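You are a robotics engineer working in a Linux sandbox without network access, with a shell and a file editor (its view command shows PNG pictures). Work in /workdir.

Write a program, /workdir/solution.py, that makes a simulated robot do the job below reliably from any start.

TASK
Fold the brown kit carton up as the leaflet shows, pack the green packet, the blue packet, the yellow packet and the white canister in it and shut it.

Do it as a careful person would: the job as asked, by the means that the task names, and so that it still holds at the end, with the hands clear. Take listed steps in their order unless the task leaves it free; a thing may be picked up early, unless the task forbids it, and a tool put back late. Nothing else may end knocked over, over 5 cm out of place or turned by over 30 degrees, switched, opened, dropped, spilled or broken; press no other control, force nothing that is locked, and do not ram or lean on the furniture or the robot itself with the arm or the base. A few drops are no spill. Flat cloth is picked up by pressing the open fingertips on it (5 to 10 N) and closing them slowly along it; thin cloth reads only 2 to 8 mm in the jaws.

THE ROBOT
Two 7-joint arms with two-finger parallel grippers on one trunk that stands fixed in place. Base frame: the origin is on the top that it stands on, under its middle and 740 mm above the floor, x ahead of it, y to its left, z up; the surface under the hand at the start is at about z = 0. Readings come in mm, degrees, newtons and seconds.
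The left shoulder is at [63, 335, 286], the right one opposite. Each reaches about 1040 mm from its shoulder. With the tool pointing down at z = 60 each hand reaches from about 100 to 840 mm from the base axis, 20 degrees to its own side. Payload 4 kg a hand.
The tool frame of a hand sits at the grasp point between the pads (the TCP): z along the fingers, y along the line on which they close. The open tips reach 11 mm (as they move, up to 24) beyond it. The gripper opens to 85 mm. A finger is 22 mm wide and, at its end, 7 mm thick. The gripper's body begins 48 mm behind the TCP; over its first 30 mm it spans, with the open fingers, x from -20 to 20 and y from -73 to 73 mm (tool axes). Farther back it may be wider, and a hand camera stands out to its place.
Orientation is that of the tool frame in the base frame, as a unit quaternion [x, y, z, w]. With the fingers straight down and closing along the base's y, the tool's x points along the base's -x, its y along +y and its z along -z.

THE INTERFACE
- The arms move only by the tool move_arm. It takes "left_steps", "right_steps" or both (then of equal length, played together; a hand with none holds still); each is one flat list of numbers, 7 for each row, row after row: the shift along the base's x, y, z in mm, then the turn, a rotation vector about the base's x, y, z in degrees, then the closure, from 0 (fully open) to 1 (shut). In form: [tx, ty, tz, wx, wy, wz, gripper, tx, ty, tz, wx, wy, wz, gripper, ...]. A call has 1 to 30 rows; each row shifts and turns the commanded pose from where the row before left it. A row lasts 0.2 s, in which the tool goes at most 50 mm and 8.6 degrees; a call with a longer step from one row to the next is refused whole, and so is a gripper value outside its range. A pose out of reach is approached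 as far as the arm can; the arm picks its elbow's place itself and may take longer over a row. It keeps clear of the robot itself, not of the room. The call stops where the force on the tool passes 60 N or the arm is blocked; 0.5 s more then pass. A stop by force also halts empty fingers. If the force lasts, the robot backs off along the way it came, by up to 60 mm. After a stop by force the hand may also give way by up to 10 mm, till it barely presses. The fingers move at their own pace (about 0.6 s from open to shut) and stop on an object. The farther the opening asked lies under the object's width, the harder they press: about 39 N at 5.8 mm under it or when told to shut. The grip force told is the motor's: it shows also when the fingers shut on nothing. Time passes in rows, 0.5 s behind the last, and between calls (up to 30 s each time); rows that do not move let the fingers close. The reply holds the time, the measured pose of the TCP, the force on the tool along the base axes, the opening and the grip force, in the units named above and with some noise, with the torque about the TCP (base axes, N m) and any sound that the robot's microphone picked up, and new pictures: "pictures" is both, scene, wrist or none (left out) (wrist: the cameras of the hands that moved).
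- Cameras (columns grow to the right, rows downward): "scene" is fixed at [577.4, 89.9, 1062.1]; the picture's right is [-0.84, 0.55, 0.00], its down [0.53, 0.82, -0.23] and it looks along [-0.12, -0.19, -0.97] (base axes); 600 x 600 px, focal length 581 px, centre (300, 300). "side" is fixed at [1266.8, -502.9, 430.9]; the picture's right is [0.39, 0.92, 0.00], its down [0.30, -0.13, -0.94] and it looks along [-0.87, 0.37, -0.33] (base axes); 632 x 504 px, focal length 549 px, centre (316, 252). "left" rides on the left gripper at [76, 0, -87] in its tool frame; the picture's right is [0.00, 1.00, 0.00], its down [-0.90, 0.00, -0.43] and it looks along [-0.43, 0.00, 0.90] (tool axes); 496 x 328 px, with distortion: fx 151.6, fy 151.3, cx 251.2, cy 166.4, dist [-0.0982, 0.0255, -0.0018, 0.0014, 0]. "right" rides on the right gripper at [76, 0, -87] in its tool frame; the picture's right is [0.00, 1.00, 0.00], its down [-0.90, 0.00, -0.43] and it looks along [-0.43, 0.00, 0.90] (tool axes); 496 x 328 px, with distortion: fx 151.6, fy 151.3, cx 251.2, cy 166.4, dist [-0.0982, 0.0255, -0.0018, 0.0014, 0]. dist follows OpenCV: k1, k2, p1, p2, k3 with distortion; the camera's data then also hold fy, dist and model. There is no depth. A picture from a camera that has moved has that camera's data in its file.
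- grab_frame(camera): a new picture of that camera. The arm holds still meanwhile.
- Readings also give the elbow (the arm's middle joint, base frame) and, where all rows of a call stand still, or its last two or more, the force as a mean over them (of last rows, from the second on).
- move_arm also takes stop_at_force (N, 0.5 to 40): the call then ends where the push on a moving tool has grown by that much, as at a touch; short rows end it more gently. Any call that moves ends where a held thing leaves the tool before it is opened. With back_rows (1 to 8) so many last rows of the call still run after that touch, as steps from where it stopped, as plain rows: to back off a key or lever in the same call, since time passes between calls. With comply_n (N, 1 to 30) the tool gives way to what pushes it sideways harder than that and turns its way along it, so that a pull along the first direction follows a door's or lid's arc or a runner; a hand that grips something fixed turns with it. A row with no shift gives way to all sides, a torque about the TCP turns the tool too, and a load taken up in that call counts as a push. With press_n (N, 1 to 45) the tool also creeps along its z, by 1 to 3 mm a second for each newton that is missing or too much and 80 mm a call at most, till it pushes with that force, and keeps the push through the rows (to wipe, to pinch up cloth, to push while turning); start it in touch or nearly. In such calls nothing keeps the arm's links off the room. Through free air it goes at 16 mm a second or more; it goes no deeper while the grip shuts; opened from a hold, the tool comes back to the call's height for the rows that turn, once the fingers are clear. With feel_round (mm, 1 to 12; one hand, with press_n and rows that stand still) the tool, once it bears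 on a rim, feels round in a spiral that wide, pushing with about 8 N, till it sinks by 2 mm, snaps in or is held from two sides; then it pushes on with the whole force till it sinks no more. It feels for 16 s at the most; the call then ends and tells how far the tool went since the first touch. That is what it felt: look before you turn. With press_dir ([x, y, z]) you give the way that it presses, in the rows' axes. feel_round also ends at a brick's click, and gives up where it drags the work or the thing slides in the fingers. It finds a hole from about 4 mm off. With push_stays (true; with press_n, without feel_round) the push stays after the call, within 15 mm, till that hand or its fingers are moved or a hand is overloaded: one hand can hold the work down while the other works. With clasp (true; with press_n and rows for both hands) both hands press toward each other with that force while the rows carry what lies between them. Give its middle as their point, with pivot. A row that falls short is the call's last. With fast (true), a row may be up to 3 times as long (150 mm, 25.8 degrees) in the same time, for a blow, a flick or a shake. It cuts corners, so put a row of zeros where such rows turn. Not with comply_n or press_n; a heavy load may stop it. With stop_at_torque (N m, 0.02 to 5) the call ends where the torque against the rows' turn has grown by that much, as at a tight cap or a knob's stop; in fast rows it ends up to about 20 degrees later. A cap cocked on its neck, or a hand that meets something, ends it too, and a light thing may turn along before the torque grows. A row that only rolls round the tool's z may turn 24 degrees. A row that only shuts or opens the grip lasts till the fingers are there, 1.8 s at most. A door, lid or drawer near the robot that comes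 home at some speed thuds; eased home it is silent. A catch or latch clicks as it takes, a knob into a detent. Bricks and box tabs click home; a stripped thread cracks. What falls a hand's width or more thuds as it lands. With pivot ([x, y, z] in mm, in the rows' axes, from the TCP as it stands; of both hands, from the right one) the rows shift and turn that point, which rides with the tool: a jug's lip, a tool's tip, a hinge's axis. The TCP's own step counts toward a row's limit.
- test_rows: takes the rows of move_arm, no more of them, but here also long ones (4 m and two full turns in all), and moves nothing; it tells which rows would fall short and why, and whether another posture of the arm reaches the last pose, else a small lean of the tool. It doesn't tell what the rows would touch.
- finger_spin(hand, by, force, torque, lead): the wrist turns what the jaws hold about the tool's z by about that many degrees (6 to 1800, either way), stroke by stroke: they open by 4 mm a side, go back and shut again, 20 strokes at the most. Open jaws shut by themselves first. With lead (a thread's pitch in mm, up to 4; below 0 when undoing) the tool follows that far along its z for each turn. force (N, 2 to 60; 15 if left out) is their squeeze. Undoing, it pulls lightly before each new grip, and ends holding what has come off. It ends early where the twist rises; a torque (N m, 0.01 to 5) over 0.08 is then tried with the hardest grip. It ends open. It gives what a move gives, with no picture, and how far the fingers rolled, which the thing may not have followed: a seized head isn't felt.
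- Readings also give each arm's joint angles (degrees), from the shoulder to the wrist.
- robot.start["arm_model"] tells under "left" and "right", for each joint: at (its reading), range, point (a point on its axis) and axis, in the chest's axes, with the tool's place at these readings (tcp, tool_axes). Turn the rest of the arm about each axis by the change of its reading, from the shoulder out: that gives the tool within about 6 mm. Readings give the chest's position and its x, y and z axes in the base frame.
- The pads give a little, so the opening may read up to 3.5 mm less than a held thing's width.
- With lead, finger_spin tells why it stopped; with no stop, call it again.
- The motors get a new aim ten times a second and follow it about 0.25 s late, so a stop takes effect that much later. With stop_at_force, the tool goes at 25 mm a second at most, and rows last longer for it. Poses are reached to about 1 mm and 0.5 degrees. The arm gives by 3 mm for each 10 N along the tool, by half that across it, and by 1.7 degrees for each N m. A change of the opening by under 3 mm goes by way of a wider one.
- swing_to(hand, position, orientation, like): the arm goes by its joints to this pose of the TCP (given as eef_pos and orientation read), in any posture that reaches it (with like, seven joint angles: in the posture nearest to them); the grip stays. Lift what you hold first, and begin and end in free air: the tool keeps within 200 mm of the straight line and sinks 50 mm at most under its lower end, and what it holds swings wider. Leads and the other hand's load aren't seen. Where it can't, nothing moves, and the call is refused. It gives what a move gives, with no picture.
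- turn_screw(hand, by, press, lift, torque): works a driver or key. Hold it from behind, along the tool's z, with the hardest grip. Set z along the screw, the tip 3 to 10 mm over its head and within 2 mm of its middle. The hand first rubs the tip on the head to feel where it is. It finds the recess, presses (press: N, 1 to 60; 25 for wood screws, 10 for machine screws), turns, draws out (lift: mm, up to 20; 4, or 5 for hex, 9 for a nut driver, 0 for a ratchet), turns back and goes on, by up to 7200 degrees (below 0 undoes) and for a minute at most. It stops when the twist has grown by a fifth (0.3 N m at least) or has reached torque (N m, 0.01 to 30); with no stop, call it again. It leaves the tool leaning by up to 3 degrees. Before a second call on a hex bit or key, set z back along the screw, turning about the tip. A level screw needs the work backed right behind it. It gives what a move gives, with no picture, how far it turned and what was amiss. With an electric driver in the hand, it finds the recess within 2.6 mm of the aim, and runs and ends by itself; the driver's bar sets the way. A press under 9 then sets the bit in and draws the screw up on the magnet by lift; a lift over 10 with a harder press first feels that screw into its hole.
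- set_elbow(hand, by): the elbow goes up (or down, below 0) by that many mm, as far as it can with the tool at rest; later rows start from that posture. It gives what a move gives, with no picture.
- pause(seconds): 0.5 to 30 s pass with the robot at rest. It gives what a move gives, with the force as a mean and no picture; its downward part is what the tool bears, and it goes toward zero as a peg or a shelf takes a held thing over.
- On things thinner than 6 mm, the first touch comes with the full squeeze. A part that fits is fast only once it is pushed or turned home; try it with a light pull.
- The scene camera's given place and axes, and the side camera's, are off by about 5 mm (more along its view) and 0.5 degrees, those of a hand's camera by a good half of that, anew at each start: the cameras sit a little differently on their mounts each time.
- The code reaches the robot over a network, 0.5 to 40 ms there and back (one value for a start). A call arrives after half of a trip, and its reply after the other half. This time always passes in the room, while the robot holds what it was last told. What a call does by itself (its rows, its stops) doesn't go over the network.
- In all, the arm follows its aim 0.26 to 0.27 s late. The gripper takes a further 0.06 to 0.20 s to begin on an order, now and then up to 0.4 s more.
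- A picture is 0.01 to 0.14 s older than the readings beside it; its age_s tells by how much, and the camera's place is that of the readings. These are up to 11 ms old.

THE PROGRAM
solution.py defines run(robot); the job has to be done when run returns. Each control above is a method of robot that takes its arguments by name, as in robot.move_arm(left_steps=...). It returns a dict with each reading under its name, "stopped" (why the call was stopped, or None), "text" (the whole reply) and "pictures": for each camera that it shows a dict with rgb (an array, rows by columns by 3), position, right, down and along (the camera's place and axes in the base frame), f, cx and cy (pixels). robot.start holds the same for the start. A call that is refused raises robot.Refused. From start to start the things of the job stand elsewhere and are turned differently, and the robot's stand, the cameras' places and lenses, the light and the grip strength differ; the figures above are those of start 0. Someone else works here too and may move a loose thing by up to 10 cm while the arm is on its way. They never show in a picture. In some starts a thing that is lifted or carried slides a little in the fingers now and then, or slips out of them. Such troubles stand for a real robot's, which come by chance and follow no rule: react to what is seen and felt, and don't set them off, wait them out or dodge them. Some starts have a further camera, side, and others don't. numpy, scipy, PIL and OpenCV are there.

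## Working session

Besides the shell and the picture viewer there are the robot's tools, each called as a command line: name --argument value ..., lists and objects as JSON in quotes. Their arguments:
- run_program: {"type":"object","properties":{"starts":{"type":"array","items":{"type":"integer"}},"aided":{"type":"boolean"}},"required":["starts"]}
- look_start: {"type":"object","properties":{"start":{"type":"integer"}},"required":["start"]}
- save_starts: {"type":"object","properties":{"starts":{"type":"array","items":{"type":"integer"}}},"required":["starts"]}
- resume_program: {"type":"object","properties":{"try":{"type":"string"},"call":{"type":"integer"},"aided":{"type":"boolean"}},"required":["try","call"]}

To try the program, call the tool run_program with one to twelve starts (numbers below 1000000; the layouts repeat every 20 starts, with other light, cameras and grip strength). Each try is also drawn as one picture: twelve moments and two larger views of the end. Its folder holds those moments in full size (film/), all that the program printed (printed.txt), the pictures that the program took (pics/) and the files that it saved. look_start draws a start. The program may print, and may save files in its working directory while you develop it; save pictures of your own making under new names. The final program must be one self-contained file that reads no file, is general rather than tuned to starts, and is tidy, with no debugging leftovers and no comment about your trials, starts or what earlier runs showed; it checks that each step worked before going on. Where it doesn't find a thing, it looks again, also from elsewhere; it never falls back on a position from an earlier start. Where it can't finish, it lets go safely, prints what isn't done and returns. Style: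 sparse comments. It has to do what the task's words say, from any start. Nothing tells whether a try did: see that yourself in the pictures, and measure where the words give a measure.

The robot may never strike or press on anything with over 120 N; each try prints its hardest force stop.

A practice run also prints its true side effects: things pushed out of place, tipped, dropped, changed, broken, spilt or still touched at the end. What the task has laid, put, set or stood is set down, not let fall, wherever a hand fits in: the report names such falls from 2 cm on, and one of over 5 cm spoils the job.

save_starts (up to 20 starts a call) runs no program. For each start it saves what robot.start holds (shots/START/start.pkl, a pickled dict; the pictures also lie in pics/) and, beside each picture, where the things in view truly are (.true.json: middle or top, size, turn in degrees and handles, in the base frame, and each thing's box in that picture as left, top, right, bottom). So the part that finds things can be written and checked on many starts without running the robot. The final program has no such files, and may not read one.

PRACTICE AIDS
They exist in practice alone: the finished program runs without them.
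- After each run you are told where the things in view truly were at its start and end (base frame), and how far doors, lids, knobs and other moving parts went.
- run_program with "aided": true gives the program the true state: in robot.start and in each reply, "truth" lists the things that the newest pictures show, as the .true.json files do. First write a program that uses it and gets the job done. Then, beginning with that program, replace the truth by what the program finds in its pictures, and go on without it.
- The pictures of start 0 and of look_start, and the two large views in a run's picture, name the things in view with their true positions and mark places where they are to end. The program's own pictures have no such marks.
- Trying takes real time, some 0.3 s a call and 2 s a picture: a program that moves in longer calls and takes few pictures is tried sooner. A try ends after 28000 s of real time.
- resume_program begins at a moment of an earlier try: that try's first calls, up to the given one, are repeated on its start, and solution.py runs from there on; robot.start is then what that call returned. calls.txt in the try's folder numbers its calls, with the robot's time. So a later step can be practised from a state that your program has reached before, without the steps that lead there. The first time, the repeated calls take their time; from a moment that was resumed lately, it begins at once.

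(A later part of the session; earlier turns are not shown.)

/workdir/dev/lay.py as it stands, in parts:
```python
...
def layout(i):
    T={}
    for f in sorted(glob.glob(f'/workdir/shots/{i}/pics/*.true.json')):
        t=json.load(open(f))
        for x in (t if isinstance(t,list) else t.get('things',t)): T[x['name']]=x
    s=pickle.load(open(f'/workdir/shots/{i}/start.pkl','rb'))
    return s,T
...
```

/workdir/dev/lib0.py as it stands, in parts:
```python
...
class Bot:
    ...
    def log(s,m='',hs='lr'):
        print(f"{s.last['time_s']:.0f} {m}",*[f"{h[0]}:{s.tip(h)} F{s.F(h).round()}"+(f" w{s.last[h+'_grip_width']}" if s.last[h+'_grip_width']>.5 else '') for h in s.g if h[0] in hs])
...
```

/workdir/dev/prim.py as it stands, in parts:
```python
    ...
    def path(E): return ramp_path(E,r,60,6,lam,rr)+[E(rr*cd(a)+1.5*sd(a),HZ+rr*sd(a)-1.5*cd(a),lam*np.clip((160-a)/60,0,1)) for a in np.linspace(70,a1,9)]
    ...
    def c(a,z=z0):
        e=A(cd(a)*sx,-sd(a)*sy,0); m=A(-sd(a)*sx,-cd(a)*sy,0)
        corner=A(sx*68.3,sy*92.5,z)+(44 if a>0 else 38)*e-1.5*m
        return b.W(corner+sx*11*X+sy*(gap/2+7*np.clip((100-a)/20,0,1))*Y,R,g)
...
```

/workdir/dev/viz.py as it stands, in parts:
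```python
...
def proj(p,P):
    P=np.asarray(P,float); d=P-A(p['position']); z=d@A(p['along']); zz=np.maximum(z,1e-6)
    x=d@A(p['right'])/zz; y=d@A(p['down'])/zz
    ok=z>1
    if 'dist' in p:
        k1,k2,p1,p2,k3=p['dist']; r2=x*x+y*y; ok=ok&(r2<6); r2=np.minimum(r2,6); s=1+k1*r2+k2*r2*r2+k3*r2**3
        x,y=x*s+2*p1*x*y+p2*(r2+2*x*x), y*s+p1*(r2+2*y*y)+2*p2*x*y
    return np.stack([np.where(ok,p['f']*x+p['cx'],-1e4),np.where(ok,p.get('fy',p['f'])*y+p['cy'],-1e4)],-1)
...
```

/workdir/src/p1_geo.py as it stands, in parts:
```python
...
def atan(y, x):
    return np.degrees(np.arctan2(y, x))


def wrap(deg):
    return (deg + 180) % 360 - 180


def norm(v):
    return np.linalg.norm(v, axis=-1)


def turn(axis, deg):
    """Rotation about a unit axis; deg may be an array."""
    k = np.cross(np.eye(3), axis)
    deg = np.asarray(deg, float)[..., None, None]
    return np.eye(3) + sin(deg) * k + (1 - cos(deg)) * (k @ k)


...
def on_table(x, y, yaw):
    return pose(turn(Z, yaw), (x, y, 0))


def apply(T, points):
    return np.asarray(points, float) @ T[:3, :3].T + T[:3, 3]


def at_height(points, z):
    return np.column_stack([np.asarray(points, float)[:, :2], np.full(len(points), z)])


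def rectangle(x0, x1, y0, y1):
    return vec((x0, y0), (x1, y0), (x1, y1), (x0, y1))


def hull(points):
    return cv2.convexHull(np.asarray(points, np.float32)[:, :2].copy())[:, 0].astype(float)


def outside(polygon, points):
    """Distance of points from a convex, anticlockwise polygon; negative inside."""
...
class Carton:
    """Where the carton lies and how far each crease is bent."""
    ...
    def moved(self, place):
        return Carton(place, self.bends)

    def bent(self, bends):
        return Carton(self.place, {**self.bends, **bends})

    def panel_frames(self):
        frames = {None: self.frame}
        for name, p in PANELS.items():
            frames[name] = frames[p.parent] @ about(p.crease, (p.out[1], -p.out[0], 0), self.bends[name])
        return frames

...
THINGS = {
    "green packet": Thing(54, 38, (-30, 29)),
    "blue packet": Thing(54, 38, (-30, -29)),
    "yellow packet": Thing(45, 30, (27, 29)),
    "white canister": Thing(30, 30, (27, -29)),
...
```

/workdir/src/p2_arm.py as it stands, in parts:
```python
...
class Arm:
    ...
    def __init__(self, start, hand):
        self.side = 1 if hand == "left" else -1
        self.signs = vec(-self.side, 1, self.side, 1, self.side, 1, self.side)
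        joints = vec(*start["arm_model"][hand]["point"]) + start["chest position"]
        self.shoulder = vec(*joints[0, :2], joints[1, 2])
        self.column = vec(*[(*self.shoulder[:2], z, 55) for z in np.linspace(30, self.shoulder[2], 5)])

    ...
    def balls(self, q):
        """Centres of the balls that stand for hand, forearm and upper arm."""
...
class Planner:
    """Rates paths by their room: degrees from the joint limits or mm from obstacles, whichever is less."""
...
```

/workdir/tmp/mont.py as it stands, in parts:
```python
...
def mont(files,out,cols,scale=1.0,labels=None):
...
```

```bash
cd /workdir; python3 - <<'E'
import sys; sys.path[:0]=['dev','tmp']; from lay import *; import viz,cv2; from mont import mont
globals().update(lib('p1_geo','p2_arm'))
np.set_printoptions(precision=2,suppress=True,linewidth=200)
crops=[];lab=[]
for i in range(20):
    s,T=layout(i); c=T['brown kit carton']; C=on_table(*c['centre'][:2],c['yaw']-90); out=[]
    for cam in ('scene','side','left','right'):
        p=s['pictures'][cam]; im=p['rgb'].astype(float); m=(im.mean(2)>40)&(im.max(2)<245)
        g=np.median(im[m]/im[m].mean(1,keepdims=True),0); im=im/g
        P=apply(C,at_height(np.random.RandomState(0).uniform([-240,-80],[160,80],(300,2)),3)); uv=viz.proj(p,P).round().astype(int)
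        ok=(uv>=0).all(1)&(uv[:,0]<im.shape[1])&(uv[:,1]<im.shape[0]); v=im[uv[ok,1],uv[ok,0]]
        w=(v[:,0]-v[:,2])/v.sum(1); v=v[w>.07]
        if len(v)>20:
            v=np.median(v,0); out.append(f"{cam[:2]} {v.mean():.0f}/{np.median(im):.0f} w{(v[0]-v[2])/v.sum():.2f} h{(v[1]-v[2])/(v[0]-v[2]):.2f}")
    if i<10: print(i,' | '.join(out))
    if i in(0,3,8,12,14):
      for n in THINGS:
        for cam in ('scene','side','left'):
            p=s['pictures'][cam]
            if n in T:
                u,v=viz.proj(p,T[n]['centre']); crops.append(cv2.resize(cv2.getRectSubPix(p['rgb'][...,::-1].copy(),(44,44),(float(u),float(v))),(132,132),interpolation=cv2.INTER_CUBIC))
            else: crops.append(np.zeros((132,132,3),np.uint8))
            lab.append(f'{i}{cam[:2]}')
mont(crops,'tmp/m.png',12,1,lab)
E
```

```text
0 sc 120/110 w0.13 h0.54 | si 145/108 w0.13 h0.55 | le 142/107 w0.14 h0.54 | ri 142/118 w0.13 h0.53
1 sc 112/99 w0.13 h0.54 | si 156/125 w0.13 h0.54 | le 142/111 w0.14 h0.54 | ri 129/112 w0.11 h0.56
2 sc 123/112 w0.13 h0.54 | si 123/98 w0.12 h0.53 | le 135/96 w0.14 h0.53 | ri 152/121 w0.13 h0.54
3 sc 112/111 w0.13 h0.53 | si 147/97 w0.13 h0.54 | le 144/112 w0.14 h0.54 | ri 172/123 w0.14 h0.54
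4 sc 139/134 w0.13 h0.55 | si 161/112 w0.13 h0.56 | le 144/105 w0.14 h0.56 | ri 159/116 w0.14 h0.55
5 sc 126/114 w0.13 h0.53 | si 124/102 w0.14 h0.53 | le 143/106 w0.14 h0.54 | ri 127/109 w0.11 h0.56
6 sc 126/114 w0.13 h0.54 | si 140/108 w0.13 h0.53 | le 137/101 w0.13 h0.53 | ri 117/90 w0.13 h0.54
7 sc 126/120 w0.13 h0.52 | si 146/106 w0.13 h0.56 | le 155/116 w0.13 h0.54 | ri 134/108 w0.13 h0.53
8 sc 111/105 w0.13 h0.53 | si 118/90 w0.13 h0.54 | le 140/108 w0.14 h0.54 | ri 121/109 w0.11 h0.53
9 sc 115/112 w0.13 h0.52 | si 117/91 w0.13 h0.53 | le 135/102 w0.14 h0.55 | ri 120/96 w0.14 h0.53<stdin>:12: RuntimeWarning: invalid value encountered in divide
```

View /workdir/tmp/m.png

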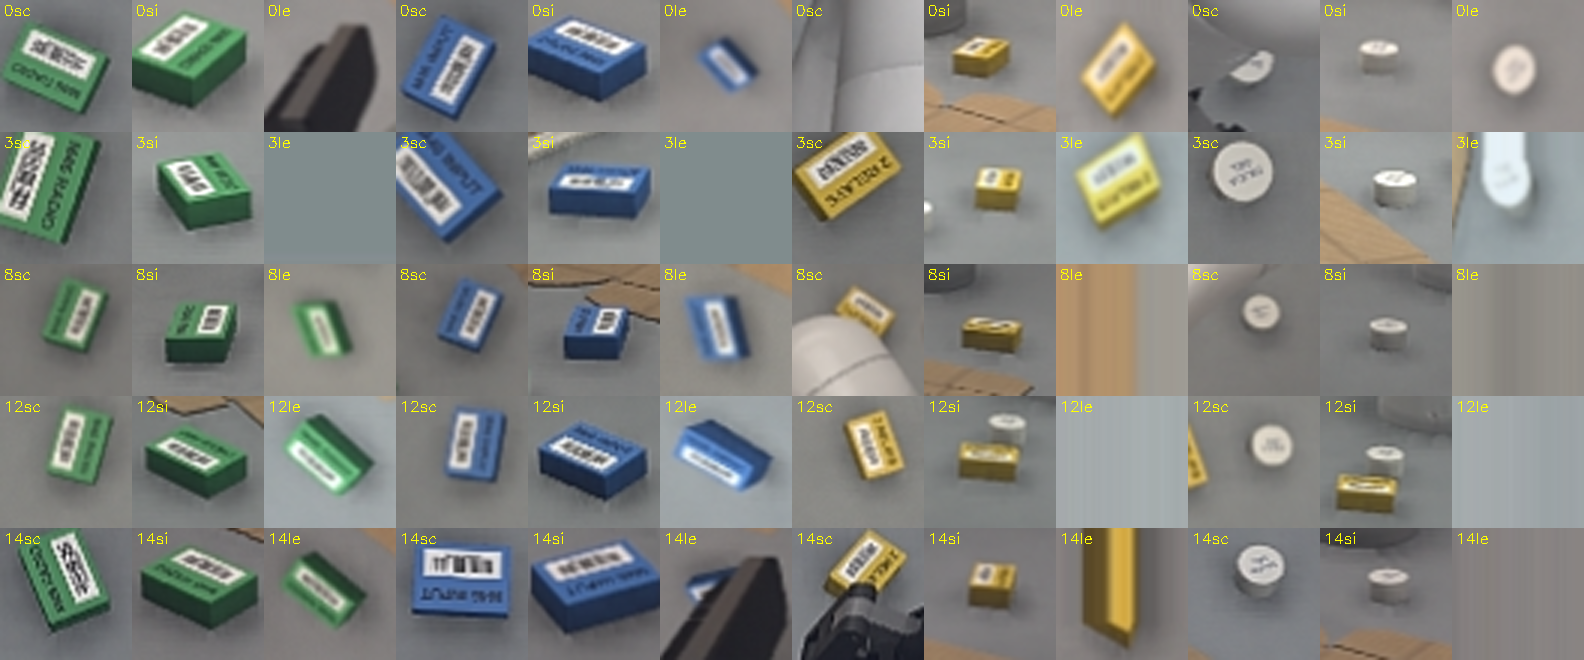

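```bash
cd /workdir && cat > src/p3_see.py <<'E'


# ---------------------------------------------------------------- seeing

CARD_WARMTH = 0.13
CAMERA_DOUBT = {"scene": (6, 0.5), "side": (6, 0.5), "left": (2.5, 0.3), "right": (2.5, 0.3)}


def grow(mask, pixels):
    return cv2.dilate(mask.astype(np.uint8), np.ones((2 * pixels + 1,) * 2, np.uint8)) > 0


def fill(image, points, value):
    if np.isfinite(points).all():
        cv2.fillConvexPoly(image, np.round(16 * hull(points)).astype(np.int32), value, shift=4)


def sample(image, uv):
    flat = np.nan_to_num(uv, nan=-9).reshape(-1, 2)
    grid = np.resize(flat, (-(-len(flat) // 1024), 1024, 2)).astype(np.float32)
    values = cv2.remap(image, grid, None, cv2.INTER_LINEAR, borderValue=float("nan"))
    return values.ravel()[:len(flat)].reshape(uv.shape[:-1])


class Camera:
    """The lens of a camera, its colour cast and the error of its mount."""

    def __init__(self, name, picture):
        self.name = name
        self.focal = vec(picture["f"], picture.get("fy", picture["f"]))
        self.centre = vec(picture["cx"], picture["cy"]) - 0.5
        self.dist = vec(*picture.get("dist", [0] * 5))
        self.error = np.zeros(6)
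        rgb = picture["rgb"].reshape(-1, 3) + 1.0
        chroma = rgb / rgb.mean(1, keepdims=True)
        lit = (rgb.mean(1) > 50) & (rgb.max(1) < 245)
        self.cast = np.median(chroma[lit], 0)
        for _ in range(3):
            self.cast = np.median(chroma[lit & (np.abs(chroma - self.cast).max(1) < 0.05)], 0)
        rows, columns = picture["rgb"].shape[:2]
        self.coarse = self.rays(np.stack(np.meshgrid(np.arange(1.5, columns, 4), np.arange(1.5, rows, 4)), -1))

    def distort(self, xy):
        k1, k2, p1, p2, k3 = self.dist
        x, y = xy[..., 0], xy[..., 1]
        r2 = x * x + y * y
        scale = np.where(r2 < 9, 1 + r2 * (k1 + r2 * (k2 + r2 * k3)), np.nan)
        return np.stack([x * scale + 2 * p1 * x * y + p2 * (r2 + 2 * x * x),
                         y * scale + 2 * p2 * x * y + p1 * (r2 + 2 * y * y)], -1)

    def rays(self, uv):
        seen = (uv - self.centre) / self.focal
        xy = seen.copy()
        for _ in range(25):
            xy += 0.5 * np.nan_to_num(seen - self.distort(xy))
        rays = np.concatenate([xy, np.ones_like(xy[..., :1])], -1)
        return rays / norm(rays)[..., None]


class View:
    """One picture, sorted by colour, with the parts that the robot hides marked blind."""

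    def __init__(self, camera, picture, balls):
        self.camera = camera
        self.given = pose(np.column_stack([picture[k] for k in ("right", "down", "along")]), picture["position"])
        rgb = picture["rgb"].astype(np.float32) / camera.cast.astype(np.float32)
        self.bright = rgb.mean(2)
        red, green, blue = np.moveaxis(rgb / (3 * self.bright[..., None] + 6), -1, 0)
        self.warmth = red - blue
        self.neutral = np.maximum(np.abs(self.warmth), np.abs(green - 1 / 3)) < 0.05
        self.colours = {
            "green packet": green - np.maximum(red, blue) > 0.035,
            "blue packet": (blue - red > 0.09) & (self.bright > 0.25 * np.median(self.bright)),
            "yellow packet": (self.warmth > 0.16) & (green - blue > 0.66 * self.warmth),
        }
        self.dark = (self.bright < 0.6 * np.median(self.bright)) & (self.warmth < 0.05)
        self.hidden = self.covered_by(balls)
        self.card = self.board = None

    def pose(self, error=None):
        error = self.camera.error if error is None else error
        return self.given @ pose(Rotation.from_rotvec(np.radians(error[3:])).as_matrix(), error[:3])

    def project(self, points, error=None):
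        T = self.pose(error)
        local = (points - T[:3, 3]) @ T[:3, :3]
        depth = np.where(local[..., 2:] > 5, local[..., 2:], np.nan)
        return self.camera.distort(local[..., :2] / depth) * self.camera.focal + self.camera.centre

    def point_at(self, uv, z):
        T = self.pose()
        ray = T[:3, :3] @ self.camera.rays(uv)
        return T[:3, 3] + ray * (z - T[2, 3]) / min(ray[2], -1e-3)

    def full_size(self, coarse):
        return cv2.resize(coarse.astype(np.uint8), self.bright.shape[::-1], interpolation=cv2.INTER_NEAREST) > 0

    def covered_by(self, balls):
        centres = apply(np.linalg.inv(self.given), balls[:, :3])
        along = self.camera.coarse @ centres.T
        return self.full_size(((along > 0) & (norm(centres) ** 2 - along ** 2 < balls[:, 3] ** 2)).any(-1))

    def covered_by_leaflet(self, leaflet, margin=20):
        T = np.linalg.inv(leaflet) @ self.pose()
        rays = self.camera.coarse @ T[:3, :3].T
        normals = vec(X, -X, Y, Z, -Z, (0, -0.883, 0.470))
        gaps = vec(210, 210, 96, 265, -margin, 85) + margin - normals @ T[:3, 3]
        speed = rays @ normals.T + 1e-9
        enter, leave = np.where(speed < 0, gaps / speed, 0).max(-1), np.where(speed > 0, gaps / speed, 1e9).min(-1)
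        return self.full_size(enter < leave)

    def sort_out(self, leaflet):
        """Make the card image: 1 on card, 0 off it and NaN where the picture cannot tell."""
        if leaflet is not None:
            self.hidden = self.hidden | self.covered_by_leaflet(leaflet)
        coloured = cv2.morphologyEx(sum(self.colours.values()).astype(np.uint8), cv2.MORPH_OPEN, np.ones((2, 2)))
        blind = self.hidden | grow(self.dark, 1) | grow(coloured, 3)
        self.card = np.where(blind, np.nan, np.clip(self.warmth / CARD_WARMTH, -0.2, 1.2)).astype(np.float32)

    def draw(self, slabs):
        """Number each pixel by the panel seen there, from 1."""
        image = np.zeros(self.bright.shape, np.uint8)
        eye = self.given[:3, 3]
        order = sorted(enumerate(slabs.values(), 1), key=lambda s: (s[1][..., 2].max() > 8, -norm(s[1].mean((0, 1)) - eye)))
        for number, slab in order:
            rim = slab + np.linspace(0, 1, 4, endpoint=False)[:, None, None, None] * (np.roll(slab, -1, 1) - slab)
            uv = self.project(rim.reshape(-1, 3))
            uv = uv[np.isfinite(uv).all(1)]
            if len(uv) > 2:
                fill(image, uv, number)
        return image


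def match_on_table(views, image_of, points, weights, cell):
    """The table pose at which weighted sample points best match an image of evidence (-1 to 1)."""
    xs, ys = np.arange(-700, 1300, cell), np.arange(-1400, 1400, cell)
    grid = np.stack(np.meshgrid(xs, ys, indexing="ij"), -1)
    images = [image_of(view) for view in views]
    maps = {}
    for z in set(points[:, 2]):
        spots = np.concatenate([grid, np.full(grid.shape[:2] + (1,), z)], -1)
        seen = np.stack([sample(image, view.project(spots)) for view, image in zip(views, images)])
        maps[z] = np.nansum(seen, 0) / (np.isfinite(seen).sum(0) + 0.5)
    rim = int(norm(points[:, :2]).max() / cell) + 1
    best = -np.inf, None
    for yaw in np.arange(0, 360, cell / 2):
        total = 0
        for (i, j), z, weight in zip(np.round(points @ turn(Z, yaw).T / cell).astype(int)[:, :2] + rim, points[:, 2], weights):
            total = total + weight * maps[z][i:len(xs) - 2 * rim + i, j:len(ys) - 2 * rim + j]
        i, j = np.unravel_index(total.argmax(), total.shape)
        if total[i, j] > best[0]:
            best = total[i, j], vec(xs[i + rim], ys[j + rim], yaw)
    return best[0] / np.abs(weights).sum(), best[1]


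def find_blank(views):
    grid = np.stack(np.meshgrid(np.arange(-325, 215, 20), np.arange(-170, 171, 20)), -1).reshape(-1, 2)
    away = np.min([outside(hull(panel.outline), grid) for panel in PANELS.values()], 0)
    near = away < 35
    score, place = match_on_table(views, lambda view: 2 * np.clip(view.card, 0, 1) - 1,
                                  at_height(grid[near], CARD), np.where(away[near] < 1, 1.0, -1.0), 10)
    return Carton(place) if score > 0.45 else None


def find_leaflet(views, carton):
    def paper(view):
        warm = np.clip((cv2.blur(view.warmth, (5, 5)) - 0.022) / 0.012, -1, 1)
        return np.where(view.hidden | view.dark | grow(view.draw(carton.slabs()), 4), np.nan, warm).astype(np.float32)

    across, up = np.meshgrid(np.linspace(-255, 255, 18), np.linspace(-0.08, 1.08, 8))
    across, up = across.ravel(), up.ravel()
    points = np.column_stack([across, -96 + 141 * up - 10 * (up < 0), np.maximum(0, 265 * up)])
    on_board = (np.abs(across) < 210) & (up > 0) & (up < 1)
    score, place = match_on_table(views, paper, points, np.where(on_board, 1.0, -0.6), 12)
    return on_table(*place) if score > 0.4 else None


def outline_samples():
    names, ends = [], []
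    for name, panel in PANELS.items():
        for a, b in zip(panel.outline, np.roll(panel.outline, -1, 0)):
            length = norm(b - a)
            for t in np.arange(5, length - 3, 7):
                names.append(name)
                ends.append((a + (b - a) * t / length, a + (b - a) * (t + 2) / length))
    return vec(*[list(PANELS).index(name) for name in names]).astype(int), vec(*ends)


EDGE_PANEL, EDGE_ENDS = outline_samples()


def panel_points(carton, panel, points):
    frames = carton.panel_frames()
    T = np.stack([frames[name] for name in PANELS])[panel]
    return (T[:, :3, :3] @ points[..., None])[..., 0] + T[:, :3, 3]


def measure_edges(view, carton, reach):
    """Find the carton's silhouette within reach pixels of where the model has it."""
    shape = (view.draw(carton.slabs()) > 0).astype(np.float32)
    faces = np.stack([at_height(EDGE_ENDS[:, 0], z) for z in (0.1, CARD)])
    uv = np.stack([view.project(panel_points(carton, EDGE_PANEL, face)) for face in faces])
    ahead = view.project(panel_points(carton, EDGE_PANEL, at_height(EDGE_ENDS[:, 1], CARD))) - uv[1]
    normal = ahead[:, ::-1] * (1, -1) / norm(ahead)[:, None]
    normal *= np.where(sample(shape, uv[1] + 3 * normal) > sample(shape, uv[1] - 3 * normal), -1, 1)[:, None]
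    outer = (((uv[1] - uv[0]) * normal).sum(1) > 0).astype(int), np.arange(len(normal))
    points, uv = faces[outer], uv[outer]
    model = sample(shape, uv[:, None] + vec(-4, -1.5, 1.7, 3, 5)[:, None] * normal[:, None])
    keep = (model[:, :2].min(1) > 0.6) & (model[:, 2:].max(1) < 0.3)
    steps = np.arange(-reach - 4, reach + 4.1, 0.5)
    windows = np.lib.stride_tricks.sliding_window_view(
        sample(view.card, uv[:, None] + steps[:, None] * normal[:, None]), 17, axis=1)
    drop = np.nan_to_num(windows[..., :8].mean(-1) - windows[..., 9:].mean(-1))
    at = (drop - 0.01 * np.abs(steps[8:-8])).argmax(1)
    window = windows[np.arange(len(at)), at]
    inner, beyond = window[:, :3].mean(1), window[:, -3:].mean(1)
    keep &= np.isfinite(window).all(1) & (inner > 0.65) & (beyond < 0.3)
    share = (window[keep] - beyond[keep, None]) / (inner - beyond)[keep, None]
    offset = steps[at[keep]] + 0.5 * share.sum(1) - 0.25
    return EDGE_PANEL[keep], points[keep], normal[keep], (uv[keep] * normal[keep]).sum(1) + offset


def fit_carton(views, carton, loose=(), calibrate=False, reaches=(8, 4, 2)):
    """Fit the carton's place, the loose bends and, if asked, the camera mounts to the silhouettes."""
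    cameras = list({view.camera for view in views}) if calibrate else []
    start = np.concatenate([carton.place, [carton.bends[name] for name in loose], np.zeros(6 * len(cameras))])
    doubt = np.concatenate([(10, 10, 4), [5] * len(loose), *[np.repeat(CAMERA_DOUBT[c.name], 3) for c in cameras]])
    x = np.concatenate([start[:3 + len(loose)], *[c.error for c in cameras]])

    def unpack(x):
        for camera, error in zip(cameras, x[3 + len(loose):].reshape(-1, 6)):
            camera.error = error
        return carton.moved(x[:3]).bent(dict(zip(loose, x[3:])))

    def misses(x):
        model = unpack(x)
        found = [((view.project(panel_points(model, panel, points)) * normal).sum(1) - seen)
                 for view, (panel, points, normal, seen) in zip(views, edges)]
        return np.concatenate([np.nan_to_num(np.concatenate(found)), 0.7 * (x - start) / doubt])

    for reach in reaches:
        edges = [measure_edges(view, unpack(x), reach) for view in views]
        x = least_squares(misses, x, loss="cauchy", f_scale=0.25 * reach, x_scale=doubt, max_nfev=12).x
    return unpack(x), int((np.abs(misses(x)[:-len(x)]) < 1).sum())


def misfit(views, carton, regions):
    """How badly a model explains the pictures' colour and shading within the given regions."""
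    slabs, total = carton.slabs(), 0.0
    for view, region in zip(views, regions):
        panel = view.draw(slabs)[region]
        shade = np.log(view.bright[region] + 5)
        mean = np.bincount(panel, shade) / np.maximum(np.bincount(panel), 1)
        total += np.abs(np.clip(view.card[region], 0, 1) - (panel > 0)).sum()
        total += 3 * np.minimum(np.abs(shade - mean[panel]), 0.25).sum()
    return total


def choose(views, models):
    """The index of the model that the pictures bear out best."""
    regions = []
    for view in views:
        drawn = np.stack([view.draw(model.slabs()) for model in models])
        regions.append(grow((drawn != drawn[0]).any(0), 4) & np.isfinite(view.card))
    return int(np.argmin([misfit(views, model, regions) for model in models]))


def thing_outline(name):
    thing = THINGS[name]
    if thing.length == thing.width:
        return np.column_stack([cos(np.arange(0, 360, 30)), sin(np.arange(0, 360, 30))]) * thing.width / 2
    return rectangle(-thing.length, thing.length, -thing.width, thing.width) / 2


def blobs(mask):
    mask = cv2.morphologyEx(mask.astype(np.uint8), cv2.MORPH_CLOSE, np.ones((3, 3)))
    contours = cv2.findContours(mask, cv2.RETR_EXTERNAL, cv2.CHAIN_APPROX_SIMPLE)[0]
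    pixel = rectangle(-0.3, 0.3, -0.3, 0.3)
    return [hull((c + pixel).reshape(-1, 2)) for c in contours if cv2.contourArea(cv2.convexHull(c)) > 25]


def middle(polygon):
    m = cv2.moments(polygon.astype(np.float32))
    return vec(m["m10"], m["m01"]) / m["m00"]


def overlap(a, b):
    a, b = a.astype(np.float32), b.astype(np.float32)
    both = cv2.intersectConvexConvex(a, b)[0]
    return both / (cv2.contourArea(a) + cv2.contourArea(b) - both)


def sightings(view, name, blind):
    """Blobs that have the thing's colour and silhouette, as (weight, x, y, yaw)."""
    outline = thing_outline(name)
    shapes = [np.vstack([at_height(outline, 0), at_height(outline, THING_HEIGHT)])]
    if name in view.colours:
        mask, yaws = view.colours[name], np.arange(0, 180, 4)
    else:
        ground = cv2.medianBlur(np.clip(view.bright, 0, 255).astype(np.uint8), 61)
        packets = np.zeros(ground.shape, np.uint8)
        for blob in itertools.chain(*map(blobs, view.colours.values())):
            fill(packets, blob, 1)
        mask, yaws = view.neutral & (view.bright > 1.22 * ground) & ~grow(packets, 1), [0]
        shapes.append(at_height(outline, THING_HEIGHT))
    found = []
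    for blob in blobs(mask):
        if np.isnan(sample(blind, blob)).any():
            continue
        centre, tried = middle(blob), []
        for shape, yaw in itertools.product(shapes, yaws):
            spot = view.point_at(centre, shape[:, 2].mean())
            uv = view.project(apply(on_table(*spot[:2], yaw), shape))
            if norm(spot) < 1200 and np.isfinite(uv).all():
                drawn = hull(uv)
                off = middle(drawn) - centre
                tried.append((overlap(drawn - off, blob), *view.point_at(centre - off, spot[2])[:2], yaw))
        if tried and max(tried)[0] > 0.7:
            fit, x, y, yaw = max(tried)
            eye = view.given[:3, 3]
            steep = eye[2] / norm(eye - (x, y, 0))
            found.append(((fit - 0.65) * steep ** 2 * np.sqrt(cv2.contourArea(blob.astype(np.float32))), x, y, yaw))
    return found


def find_things(views, carton, names):
    """The place (x, y, yaw) of each of these things that the views show."""
    raised = {name: slab for name, slab in carton.slabs().items() if slab[..., 2].max() > 60}
    blinds = []
    for view in views:
        blind = view.hidden | (view.draw(raised) > 0)
        blind[[0, 1, -2, -1]] = blind[:, [0, 1, -2, -1]] = True
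        blinds.append(np.where(blind, np.nan, 0).astype(np.float32))
    places = {}
    for name in names:
        found = vec(*[s for view, blind in zip(views, blinds) for s in sightings(view, name, blind)])
        if len(found):
            agree = norm(found[:, None, 1:3] - found[:, 1:3]) < 20
            weight, x, y, yaw = found[agree[(agree @ found[:, 0]).argmax()]].T
            weight = weight ** 2 / (weight ** 2).sum()
            places[name] = vec(weight @ x, weight @ y, atan(weight @ sin(2 * yaw), weight @ cos(2 * yaw)) / 2)
    return places
E
cat > dev/tv.py <<'E'
import sys,time; sys.path[:0]=['dev','tmp']; from lay import *; from mont import mont
globals().update(lib('p1_geo','p2_arm','p3_see'))
np.set_printoptions(precision=1,suppress=True,linewidth=200)
def body(s,own):
    P=Planner(s); out=[P.fixed[len(MAST):]+[0,0,0,5]]
    for h,a in P.arms.items():
        b=np.c_[a.balls(a.signs*s[h+'_joint angles']),RADII+8]
        out.append(b[len(HAND_BALLS):] if h==own else b)
    return np.vstack(out)
ims=[];L={}
for i in range(20):
    s,T=layout(i); t0=time.time()
    V=[View(Camera(n,p),p,body(s,n)) for n,p in s['pictures'].items() if n!='side' or 'noside' not in sys.argv]
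    for v in V: v.sort_out(None)
    c=find_blank(V); t1=time.time(); lf=find_leaflet(V,c); t2=time.time()
    for v in V: v.sort_out(lf)
    c0=c.place; c,n=fit_carton(V,c,calibrate=True); t3=time.time(); th=find_things(V,c,THINGS); t4=time.time()
    t=T['brown kit carton']; e=c.place-[*t['centre'][:2],t['yaw']-90]; e[2]=wrap(e[2])
    l=vec(*lf[:2,3],atan(lf[1,0],lf[0,0])) if lf is not None else None; L[i]=l
    if 'carton leaflet' in T and l is not None: t=T['carton leaflet']; l=l-[*t['centre'][:2],t['yaw']]; l[2]=wrap(l[2])
    def d(n):
        if n not in th: return '-'
        if n not in T: return '?'
        e=th[n]-[*T[n]['centre'][:2],T[n]['yaw']]; return '%.0f/%.0f'%(norm(e[:2]),wrap(2*e[2])/2*(n[0]!='w'))
    print(i,e,n,l,*map(d,THINGS),np.diff([t0,t1,t2,t3,t4]))
    if i in(0,4,11):
        for v in V:
            im=s['pictures'][v.camera.name]['rgb'][...,::-1].copy(); im[np.isnan(v.card)]//=np.uint8([1,2,2])
            im[cv2.Canny(v.draw(c.slabs())*10,1,1)>0]=(0,0,255); ims.append(im)
pickle.dump(L,open('tmp/leaf.pkl','wb')); mont(ims,'tmp/m.png',4,.7)
E
python3 dev/tv.py
```

```text
0 [ 2.  -1.5 -0. ] 534 [-4. -1.  4.] 3/2 3/1 3/8 2/0 [0.8 0.2 1.1 1.4]
1 [-2.   1.5 -0.4] 434 [-8.  6. -1.] 2/0 3/0 3/0 2/-0 [0.8 0.2 1.3 1.6]
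2 [-2.2  0.4  0.2] 402 [  5. -21.  -3.] 2/1 3/0 5/7 4/0 [0.8 0.2 1.2 1.9]
3 [-1.2 -1.2 -0.4] 407 [-9.  2. -3.] 2/2 3/-2 3/-1 2/0 [0.8 0.2 1.2 1.4]
4 [0.3 4.2 0. ] 436 [ -40. -644.  102.] 3/-1 3/2 4/65 4/-0 [0.9 0.2 1.2 1.4]
5 [ 2.2 -2.7 -0.2] 478 [-5. -3. -1.] 4/-0 3/-0 5/-1 3/-0 [0.9 0.2 1.3 1.3]
6 [-0.8  1.  -0.3] 440 [-14. -11.   4.] 1/2 1/-3 616/0 3/0 [0.8 0.2 1.1 1.8]
7 [-0.4  0.6 -0.1] 442 [ 392. -476.  144.] 1/-1 1/0 475/11 1/0 [0.8 0.2 1.2 1.6]
8 [-0.6  1.3 -0.1] 438 [-14.   2.   5.] 1/0 1/0 573/19 601/0 [0.9 0.2 1.2 1.9]
9 [ 0.5 -0.3 -0.1] 513 [  80. -764.  102.] 1/-2 2/-0 1/3 1/0 [0.9 0.2 1.1 1.5]
10 [-1.6 -0.2  0.6] 461 [ 0. -9.  2.] 2/0 2/0 1/2 2/0 [0.9 0.2 1.1 0.9]
11 [-0.7  1.8 -0.4] 474 [ 3.  3. -3.] 2/-1 5/0 1/0 1/-0 [0.9 0.2 1.2 1.1]
12 [0.3 1.  0.5] 497 [ 440. -596.  144.] 1/-0 1/0 2/1 1/0 [0.9 0.2 1.3 1.6]
13 [-1.   2.5 -0. ] 437 [  2. -12.  -3.] 2/2 3/0 3/0 3/0 [0.8 0.2 1.1 1.4]
14 [-0.9 -0.2  0.2] 563 [  0. -14.  -3.] 0/0 0/-1 5/-4 1/0 [0.8 0.2 1.1 1.4]
15 [0.5 1.8 0.2] 398 [  3. -11.  -3.] 2/1 2/1 3/-1 652/0 [0.9 0.2 1.2 1.4]
16 [-0.2  2.  -0. ] 419 [  3. -10.  -2.] 1/-1 1/0 4/-2 3/-0 [0.8 0.2 1.  1.5]
17 [ 5.5  0.  -0.3] 438 [ -28. -704.   96.] 4/0 3/1 5/0 5/-0 [0.8 0.2 1.5 1.3]
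18 [ 1.3  1.1 -0.4] 563 [ 440. -560.  150.] 2/-3 2/2 4/-3 4/-0 [0.9 0.2 1.2 1.5]
19 [ 2.8 -0.4 -0.3] 427 [-7. -1.  3.] 5/-0 3/-2 582/48 1/-0 [0.8 0.2 1.4 1.6]
```

View /workdir/tmp/m.png

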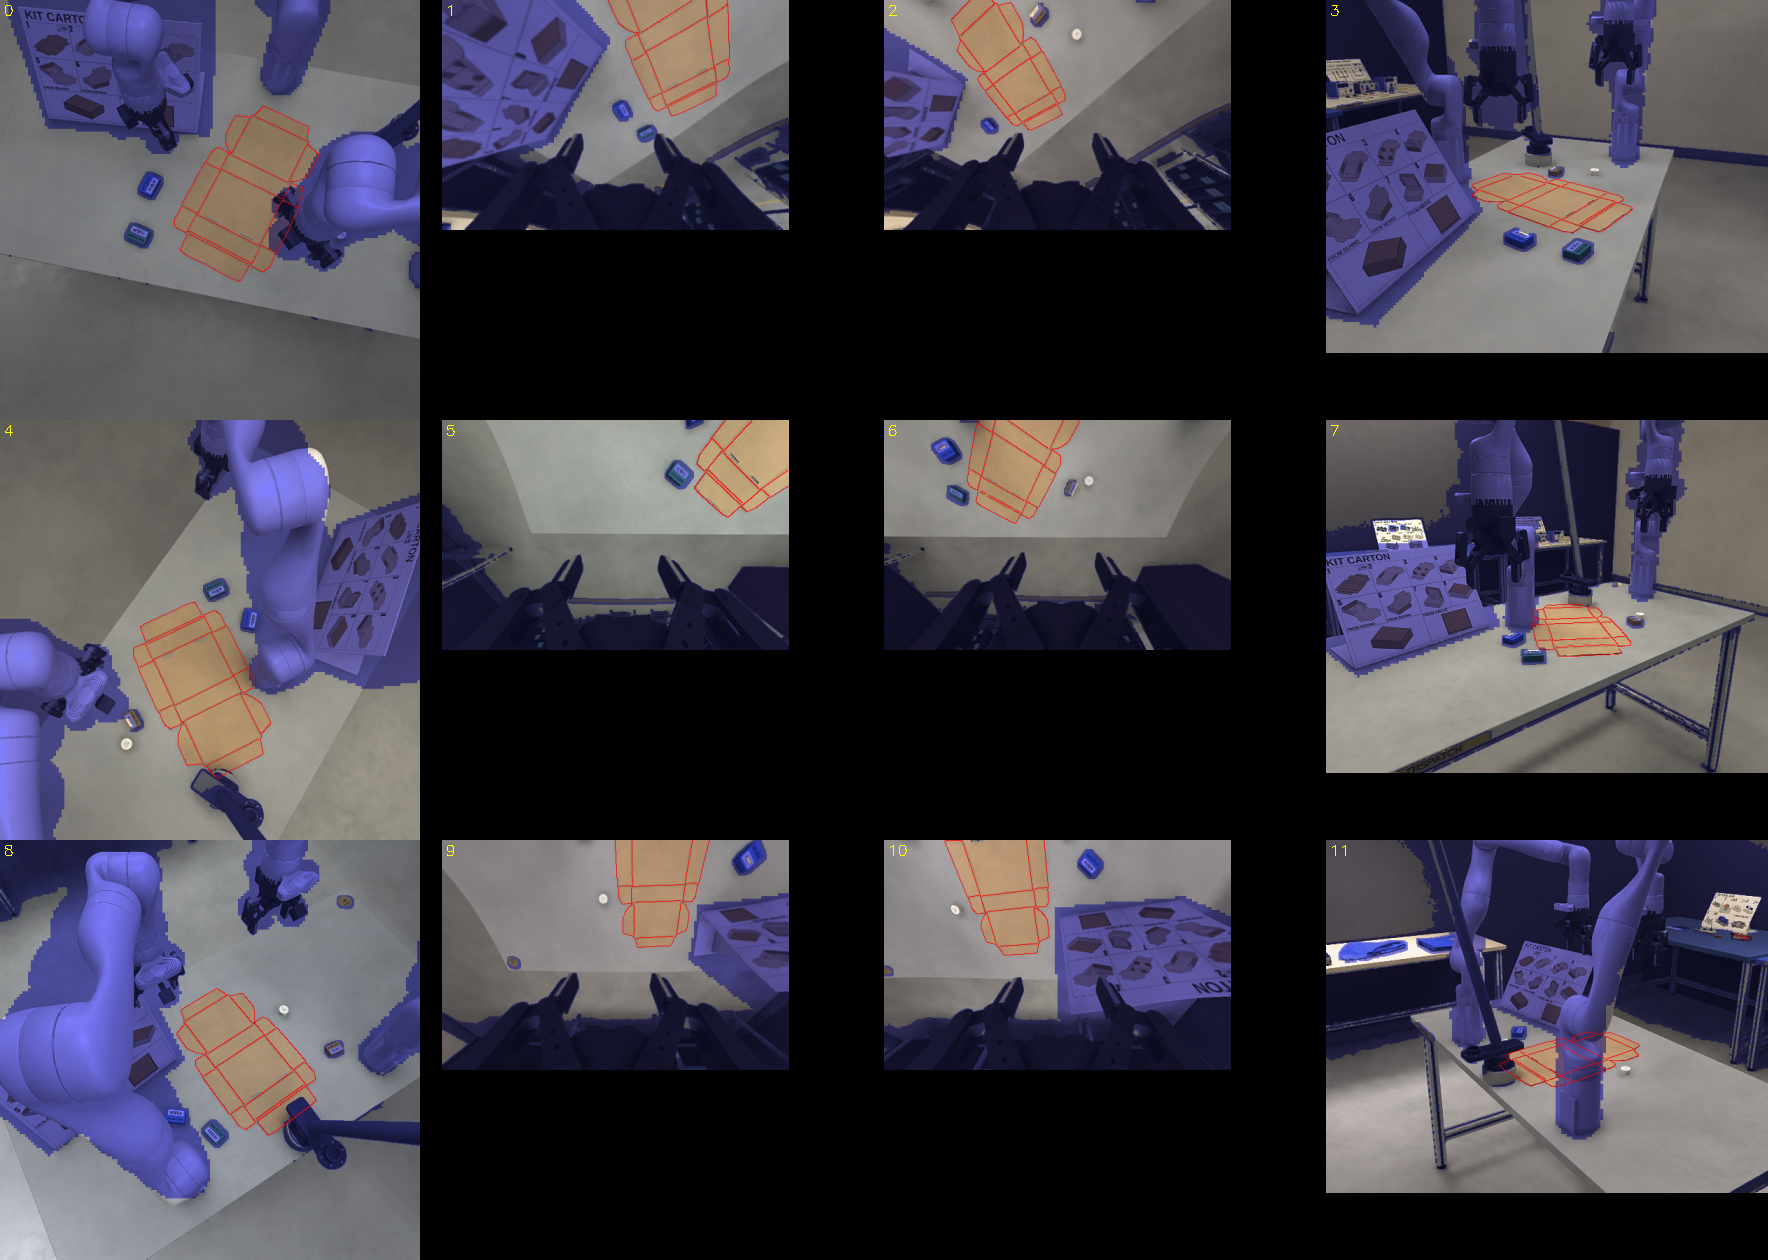

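```bash
cd /workdir && cat > dev/tv2.py <<'E'
exec(open('dev/tv.py').read().split('ims=[];L')[0])
ims=[];lab=[]
for i,n in((4,'y'),(6,'y'),(7,'y'),(8,'y'),(19,'y'),(8,'w'),(15,'w')):
    n=[k for k in THINGS if k[0]==n][0]; s,T=layout(i)
    V=[View(Camera(k,p),p,body(s,k)) for k,p in s['pictures'].items()]
    for v in V: v.sort_out(None)
    c=find_blank(V); lf=find_leaflet(V,c)
    for v in V:
        v.sort_out(lf); bl=np.where(v.hidden,np.nan,0).astype(np.float32); S=sightings(v,n,bl)
        for P,l in [(T[n]['centre'],'true')]+[((x,y,9),'%.1f %.0f %.0f'%(w,x,y)) for w,x,y,_ in S]:
            uv=v.project(vec(*P))
            if np.isfinite(sample(v.bright,uv[None])).all():
                im=s['pictures'][v.camera.name]['rgb'][...,::-1].copy(); m=im.copy(); m[v.hidden]=(255,0,0)
                if n in v.colours: m[v.colours[n]]=(0,0,255)
                ims.append(np.vstack([cv2.resize(cv2.getRectSubPix(k,(40,30),tuple(map(float,uv))),(120,90),interpolation=cv2.INTER_NEAREST) for k in(im,m)])); lab.append(f'{i}{v.camera.name[:2]} {l}')
mont(ims,'tmp/m.png',13,1,lab)
E
python3 dev/tv2.py
```

```text
(no output)
```

View /workdir/tmp/m.png

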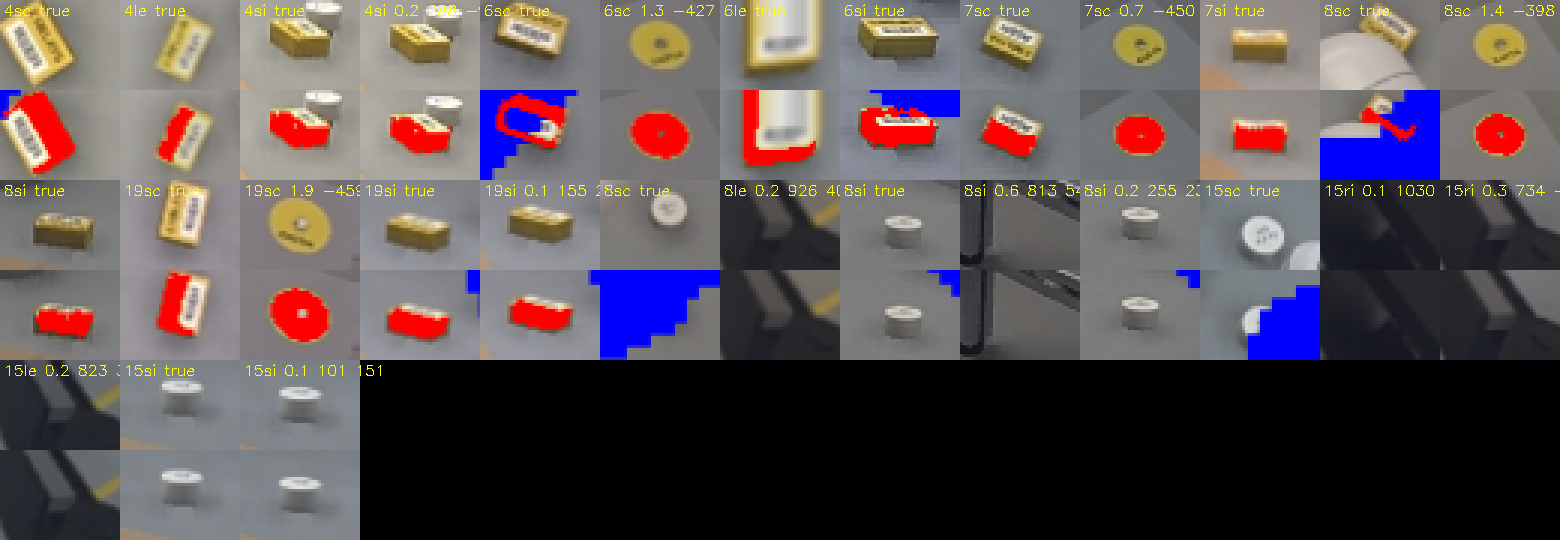

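```bash
cd /workdir && python3 - <<'E'
s=open('src/p3_see.py').read()
a=s.index('def sightings'); b=s.index('def find_things')
s=s[:a]+'''def sightings(view, name, white, blind):
    """Blobs that have the thing's colour and silhouette, as (weight, x, y, yaw)."""
    outline = thing_outline(name)
    shapes = [np.vstack([at_height(outline, 0), at_height(outline, THING_HEIGHT)])]
    if name in view.colours:
        colour, yaws = view.colours[name], np.arange(0, 180, 4)
        candidates = [blob for blob in blobs(colour) + blobs(colour | white & (view.warmth < 0.1))
                      if share(colour, blob) > 0.2 and share(white, blob) > 0.06]
    else:
        packets = np.zeros(white.shape, np.uint8)
        for blob in itertools.chain(*map(blobs, view.colours.values())):
            fill(packets, blob, 1)
        candidates, yaws = blobs(white & view.neutral & ~grow(packets, 1)), [0]
        shapes.append(at_height(outline, THING_HEIGHT))
    found = []
    for blob in candidates:
        centre, tried = middle(blob), []
        if np.isnan(sample(blind, blob)).any() or norm(view.point_at(centre, 0)) > 1100:
            continue
        for shape, yaw in itertools.product(shapes, yaws):
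            spot = view.point_at(centre, shape[:, 2].mean())
            uv = view.project(apply(on_table(*spot[:2], yaw), shape))
            if np.isfinite(uv).all():
                drawn = hull(uv)
                off = middle(drawn) - centre
                tried.append((overlap(drawn - off, blob), yaw, *(centre - off), spot[2]))
        if tried and max(tried)[0] > 0.72:
            fit, yaw, u, v, z = max(tried)
            spot, eye = view.point_at(vec(u, v), z), view.given[:3, 3]
            steep = eye[2] / norm(eye - spot)
            found.append(((fit - 0.68) * steep ** 2 * np.sqrt(cv2.contourArea(blob.astype(np.float32))), *spot[:2], yaw))
    return found


'''+s[b:]
s=s.replace('''def middle(polygon):''','''def share(mask, polygon):
    inside = np.zeros(mask.shape, np.uint8)
    fill(inside, polygon, 1)
    return mask[inside > 0].mean()


def middle(polygon):''')
s=s.replace('''    blinds = []
    for view in views:
        blind = view.hidden | (view.draw(raised) > 0)
        blind[[0, 1, -2, -1]] = blind[:, [0, 1, -2, -1]] = True
        blinds.append(np.where(blind, np.nan, 0).astype(np.float32))
    places = {}
    for name in names:
        found = vec(*[s for view, blind in zip(views, blinds) for s in sightings(view, name, blind)])
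        if len(found):
''','''    seen = {name: [] for name in names}
    for view in views:
        blind = view.hidden | (view.draw(raised) > 0)
        blind[[0, 1, -2, -1]] = blind[:, [0, 1, -2, -1]] = True
        ground = cv2.medianBlur(np.clip(view.bright, 0, 255).astype(np.uint8), 61)
        white = view.bright > 1.2 * np.maximum(ground, np.median(view.bright))
        for name in names:
            seen[name] += sightings(view, name, white, np.where(blind, np.nan, 0).astype(np.float32))
    places = {}
    for name in names:
        found = vec(*seen[name])
        if len(found):
''')
s=s.replace("""    share = (window[keep] - beyond[keep, None]) / (inner - beyond)[keep, None]
    offset = steps[at[keep]] + 0.5 * share.sum(1) - 0.25""","""    cover = (window[keep] - beyond[keep, None]) / (inner - beyond)[keep, None]
    offset = steps[at[keep]] + 0.5 * cover.sum(1) - 0.25""")
s=s.replace('"yellow packet": (self.warmth > 0.16) & (green - blue > 0.66 * self.warmth)','"yellow packet": (self.warmth > 0.08) & (green - blue > 0.6 * self.warmth + 0.016)')
open('src/p3_see.py','w').write(s)
E
python3 dev/tv.py | cut -d']' -f3,4; python3 dev/tv.py noside | cut -d']' -f2,3
```

```text
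 3/2 3/1 2/0 2/0 [1.  0.2 1.3 0.6]
 2/0 3/0 4/0 2/-0 [1.  0.2 1.4 0.7]
 2/1 3/0 6/3 4/0 [1.  0.2 1.2 0.8]
 2/2 3/-2 3/-1 2/0 [0.9 0.2 1.2 0.5]
 3/-1 3/2 5/1 4/-0 [0.9 0.2 1.3 0.5]
 4/-0 3/-0 6/-3 3/-0 [0.9 0.2 1.3 0.7]
 1/2 1/-3 616/16 3/0 [0.9 0.2 1.2 0.7]
 1/-1 1/0 0/-2 1/0 [0.9 0.2 1.3 0.6]
 1/0 1/0 573/39 4/0 [0.9 0.2 1.2 0.7]
 1/-2 2/-0 1/1 1/0 [0.9 0.2 1.  0.6]
 2/0 2/0 1/2 1/0 [0.9 0.2 1.3 0.4]
 2/-1 5/0 1/0 1/-0 [0.9 0.2 1.2 0.4]
 1/-0 1/0 2/0 1/0 [0.9 0.2 1.4 0.7]
 2/2 3/0 2/-0 2/0 [0.9 0.2 1.2 0.7]
 0/0 0/-1 7/0 1/0 [0.9 0.2 1.3 0.6]
 2/1 2/1 4/3 4/0 [1.  0.2 1.2 0.8]
 1/-1 1/0 3/2 3/-0 [1.  0.2 1.1 0.7]
 4/-0 3/1 5/0 5/-0 [0.9 0.2 1.6 0.5]
 2/-3 2/2 3/1 4/-0 [0.9 0.2 1.3 0.6]
 5/-0 3/-2 2/0 1/-0 [1.  0.2 1.5 0.7]
 377 [-4. -1.  4.] 4/2 5/2 4/0 4/0 [0.8 0.2 0.9 0.4
 334 [-8.  6. -1.] 3/0 3/0 5/0 3/-0 [0.8 0.2 0.9 0.5
 289 [ 5. -9. -3.] 2/1 2/0 6/3 3/0 [0.8 0.2 0.8 0.5
 282 None 2/2 3/-2 3/-1 2/0 [0.8 0.2 0.8 0.3]
 308 None 2/-1 2/2 4/1 3/-0 [0.8 0.2 0.8 0.3]
 363 [-5. -3. -1.] 5/-0 4/-0 594/-45 4/-0 [0.8 0.2 0.9 0.5
 311 [-14. -11.   4.] 1/2 1/-4 615/16 - [0.8 0.2 0.8 0.5
 292 [ 392. -476.  144.] 3/-1 2/-0 2/-2 2/0 [0.8 0.2 0.9 0.4
 297 [-14.   2.  -1.] 1/0 1/0 572/39 - [0.8 0.2 0.7 0.5
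 403 [  68. -776.  102.] 0/-2 2/-0 1/1 1/0 [0.8 0.2 0.7 0.4
 377 [ 0. -9.  2.] 2/0 3/0 1/2 1/0 [0.8 0.2 0.7 0.3
 373 [ 3. -9.  3.] 2/-1 5/0 2/0 1/-0 [0.8 0.2 0.9 0.3
 348 [ 440. -584.  144.] 2/-0 2/0 2/0 2/0 [0.9 0.2 0.9 0.5
 307 [ 2.  0. -3.] 2/2 3/0 2/0 2/0 [0.8 0.2 0.8 0.5
 390 [-12.  -2.  -3.] 1/0 1/-1 - 1/0 [0.8 0.2 0.7 0.4
 286 [3. 1. 3.] 2/1 2/1 3/3 - [0.8 0.2 0.8 0.5
 275 [ 3.  2. -2.] 2/-1 2/0 - 3/-0 [0.8 0.2 0.6 0.4
 311 None 2/0 2/1 6/0 5/-0 [0.8 0.2 1.  0.3]
 451 [ 440. -548.  150.] 2/-3 2/2 4/1 4/-0 [0.7 0.2 0.8 0.4
 282 [  5. -13.  -3.] 5/0 3/-2 2/0 1/-0 [0.8 0.2 0.8 0.4
```

```bash
cd /workdir && python3 - <<'E'
s=open('src/p3_see.py').read()
s=s.replace("blobs(colour | white & (view.warmth < 0.1))","blobs(colour | white)")
s=s.replace("white = view.bright > 1.2 * np.maximum(ground, np.median(view.bright))","white = (view.bright > 1.2 * np.maximum(ground, np.median(view.bright))) & (view.warmth < 0.09)")
s=s.replace("if score > 0.4 else None","if score > 0.22 else None")
open('src/p3_see.py','w').write(s)
E
python3 dev/tv.py noside | cut -d']' -f2,3 | cut -d'[' -f1,2;  python3 dev/tv.py | cut -d']' -f3 | cut -d'[' -f1 | tr '\n' '|'
```

```text
 377 [-4. -1.  4.] 4/2 5/2 4/0 4/0 
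 334 [-8.  6. -1.] 3/0 3/0 5/0 3/-0 
 289 [ 5. -9. -3.] 2/1 2/0 6/3 3/0 
 196 [ 75.  14. 177.] 11/-2 - 2/-1 3/0 
 308 [ -28. -632.  102.] 2/-1 2/2 4/1 3/-0 
 363 [-5. -3. -1.] 5/-0 4/-0 - 4/-0 
 311 [-14. -11.   4.] 1/2 1/-4 - - 
 292 [ 392. -476.  144.] 3/-1 2/-0 2/-2 2/0 
 297 [-14.   2.  -1.] 1/0 1/0 - - 
 403 [  68. -776.  102.] 0/-2 2/-0 1/1 1/0 
 377 [ 0. -9.  2.] 2/0 3/0 1/2 1/0 
 374 [ 3. -9.  3.] 2/-1 5/0 2/0 1/-0 
 348 [ 440. -584.  144.] 2/-0 2/0 2/0 2/0 
 308 [ 2.  0. -3.] 2/2 3/0 2/0 2/0 
 390 [-12.  -2.  -3.] 1/0 1/-1 - 1/0 
 285 [3. 1. 3.] 2/1 2/1 3/3 - 
 275 [ 3.  2. -2.] 2/-1 2/0 - 3/-0 
 311 [ -64. -704.  -72.] 2/0 2/1 6/0 5/-0 
 451 [ 440. -548.  150.] 2/-3 2/2 4/1 4/-0 
 280 [  5. -13.  -3.] 5/0 3/-2 2/0 1/-0 
 3/2 3/1 2/0 2/0 | 2/0 3/0 4/0 2/-0 | 2/1 3/0 6/3 4/0 | 2/2 3/-2 3/-1 2/0 | 3/-1 3/2 5/1 4/-0 | 4/-0 3/-0 5/-1 3/-0 | 1/2 1/-3 - 3/0 | 1/-1 1/0 0/-2 1/0 | 1/0 1/0 6/23 4/0 | 1/-2 2/-0 1/1 1/0 | 2/0 2/0 1/2 1/0 | 2/-1 5/0 1/0 1/-0 | 1/-0 1/0 2/0 1/0 | 2/2 3/0 2/-0 2/0 | 0/0 0/-1 7/0 1/0 | 2/1 2/1 4/3 4/0 | 1/-1 1/0 3/2 3/-0 | 4/-0 3/1 5/0 5/-0 | 2/-3 2/2 3/1 4/-0 | 5/-0 3/-2 2/0 1/-0 |
```

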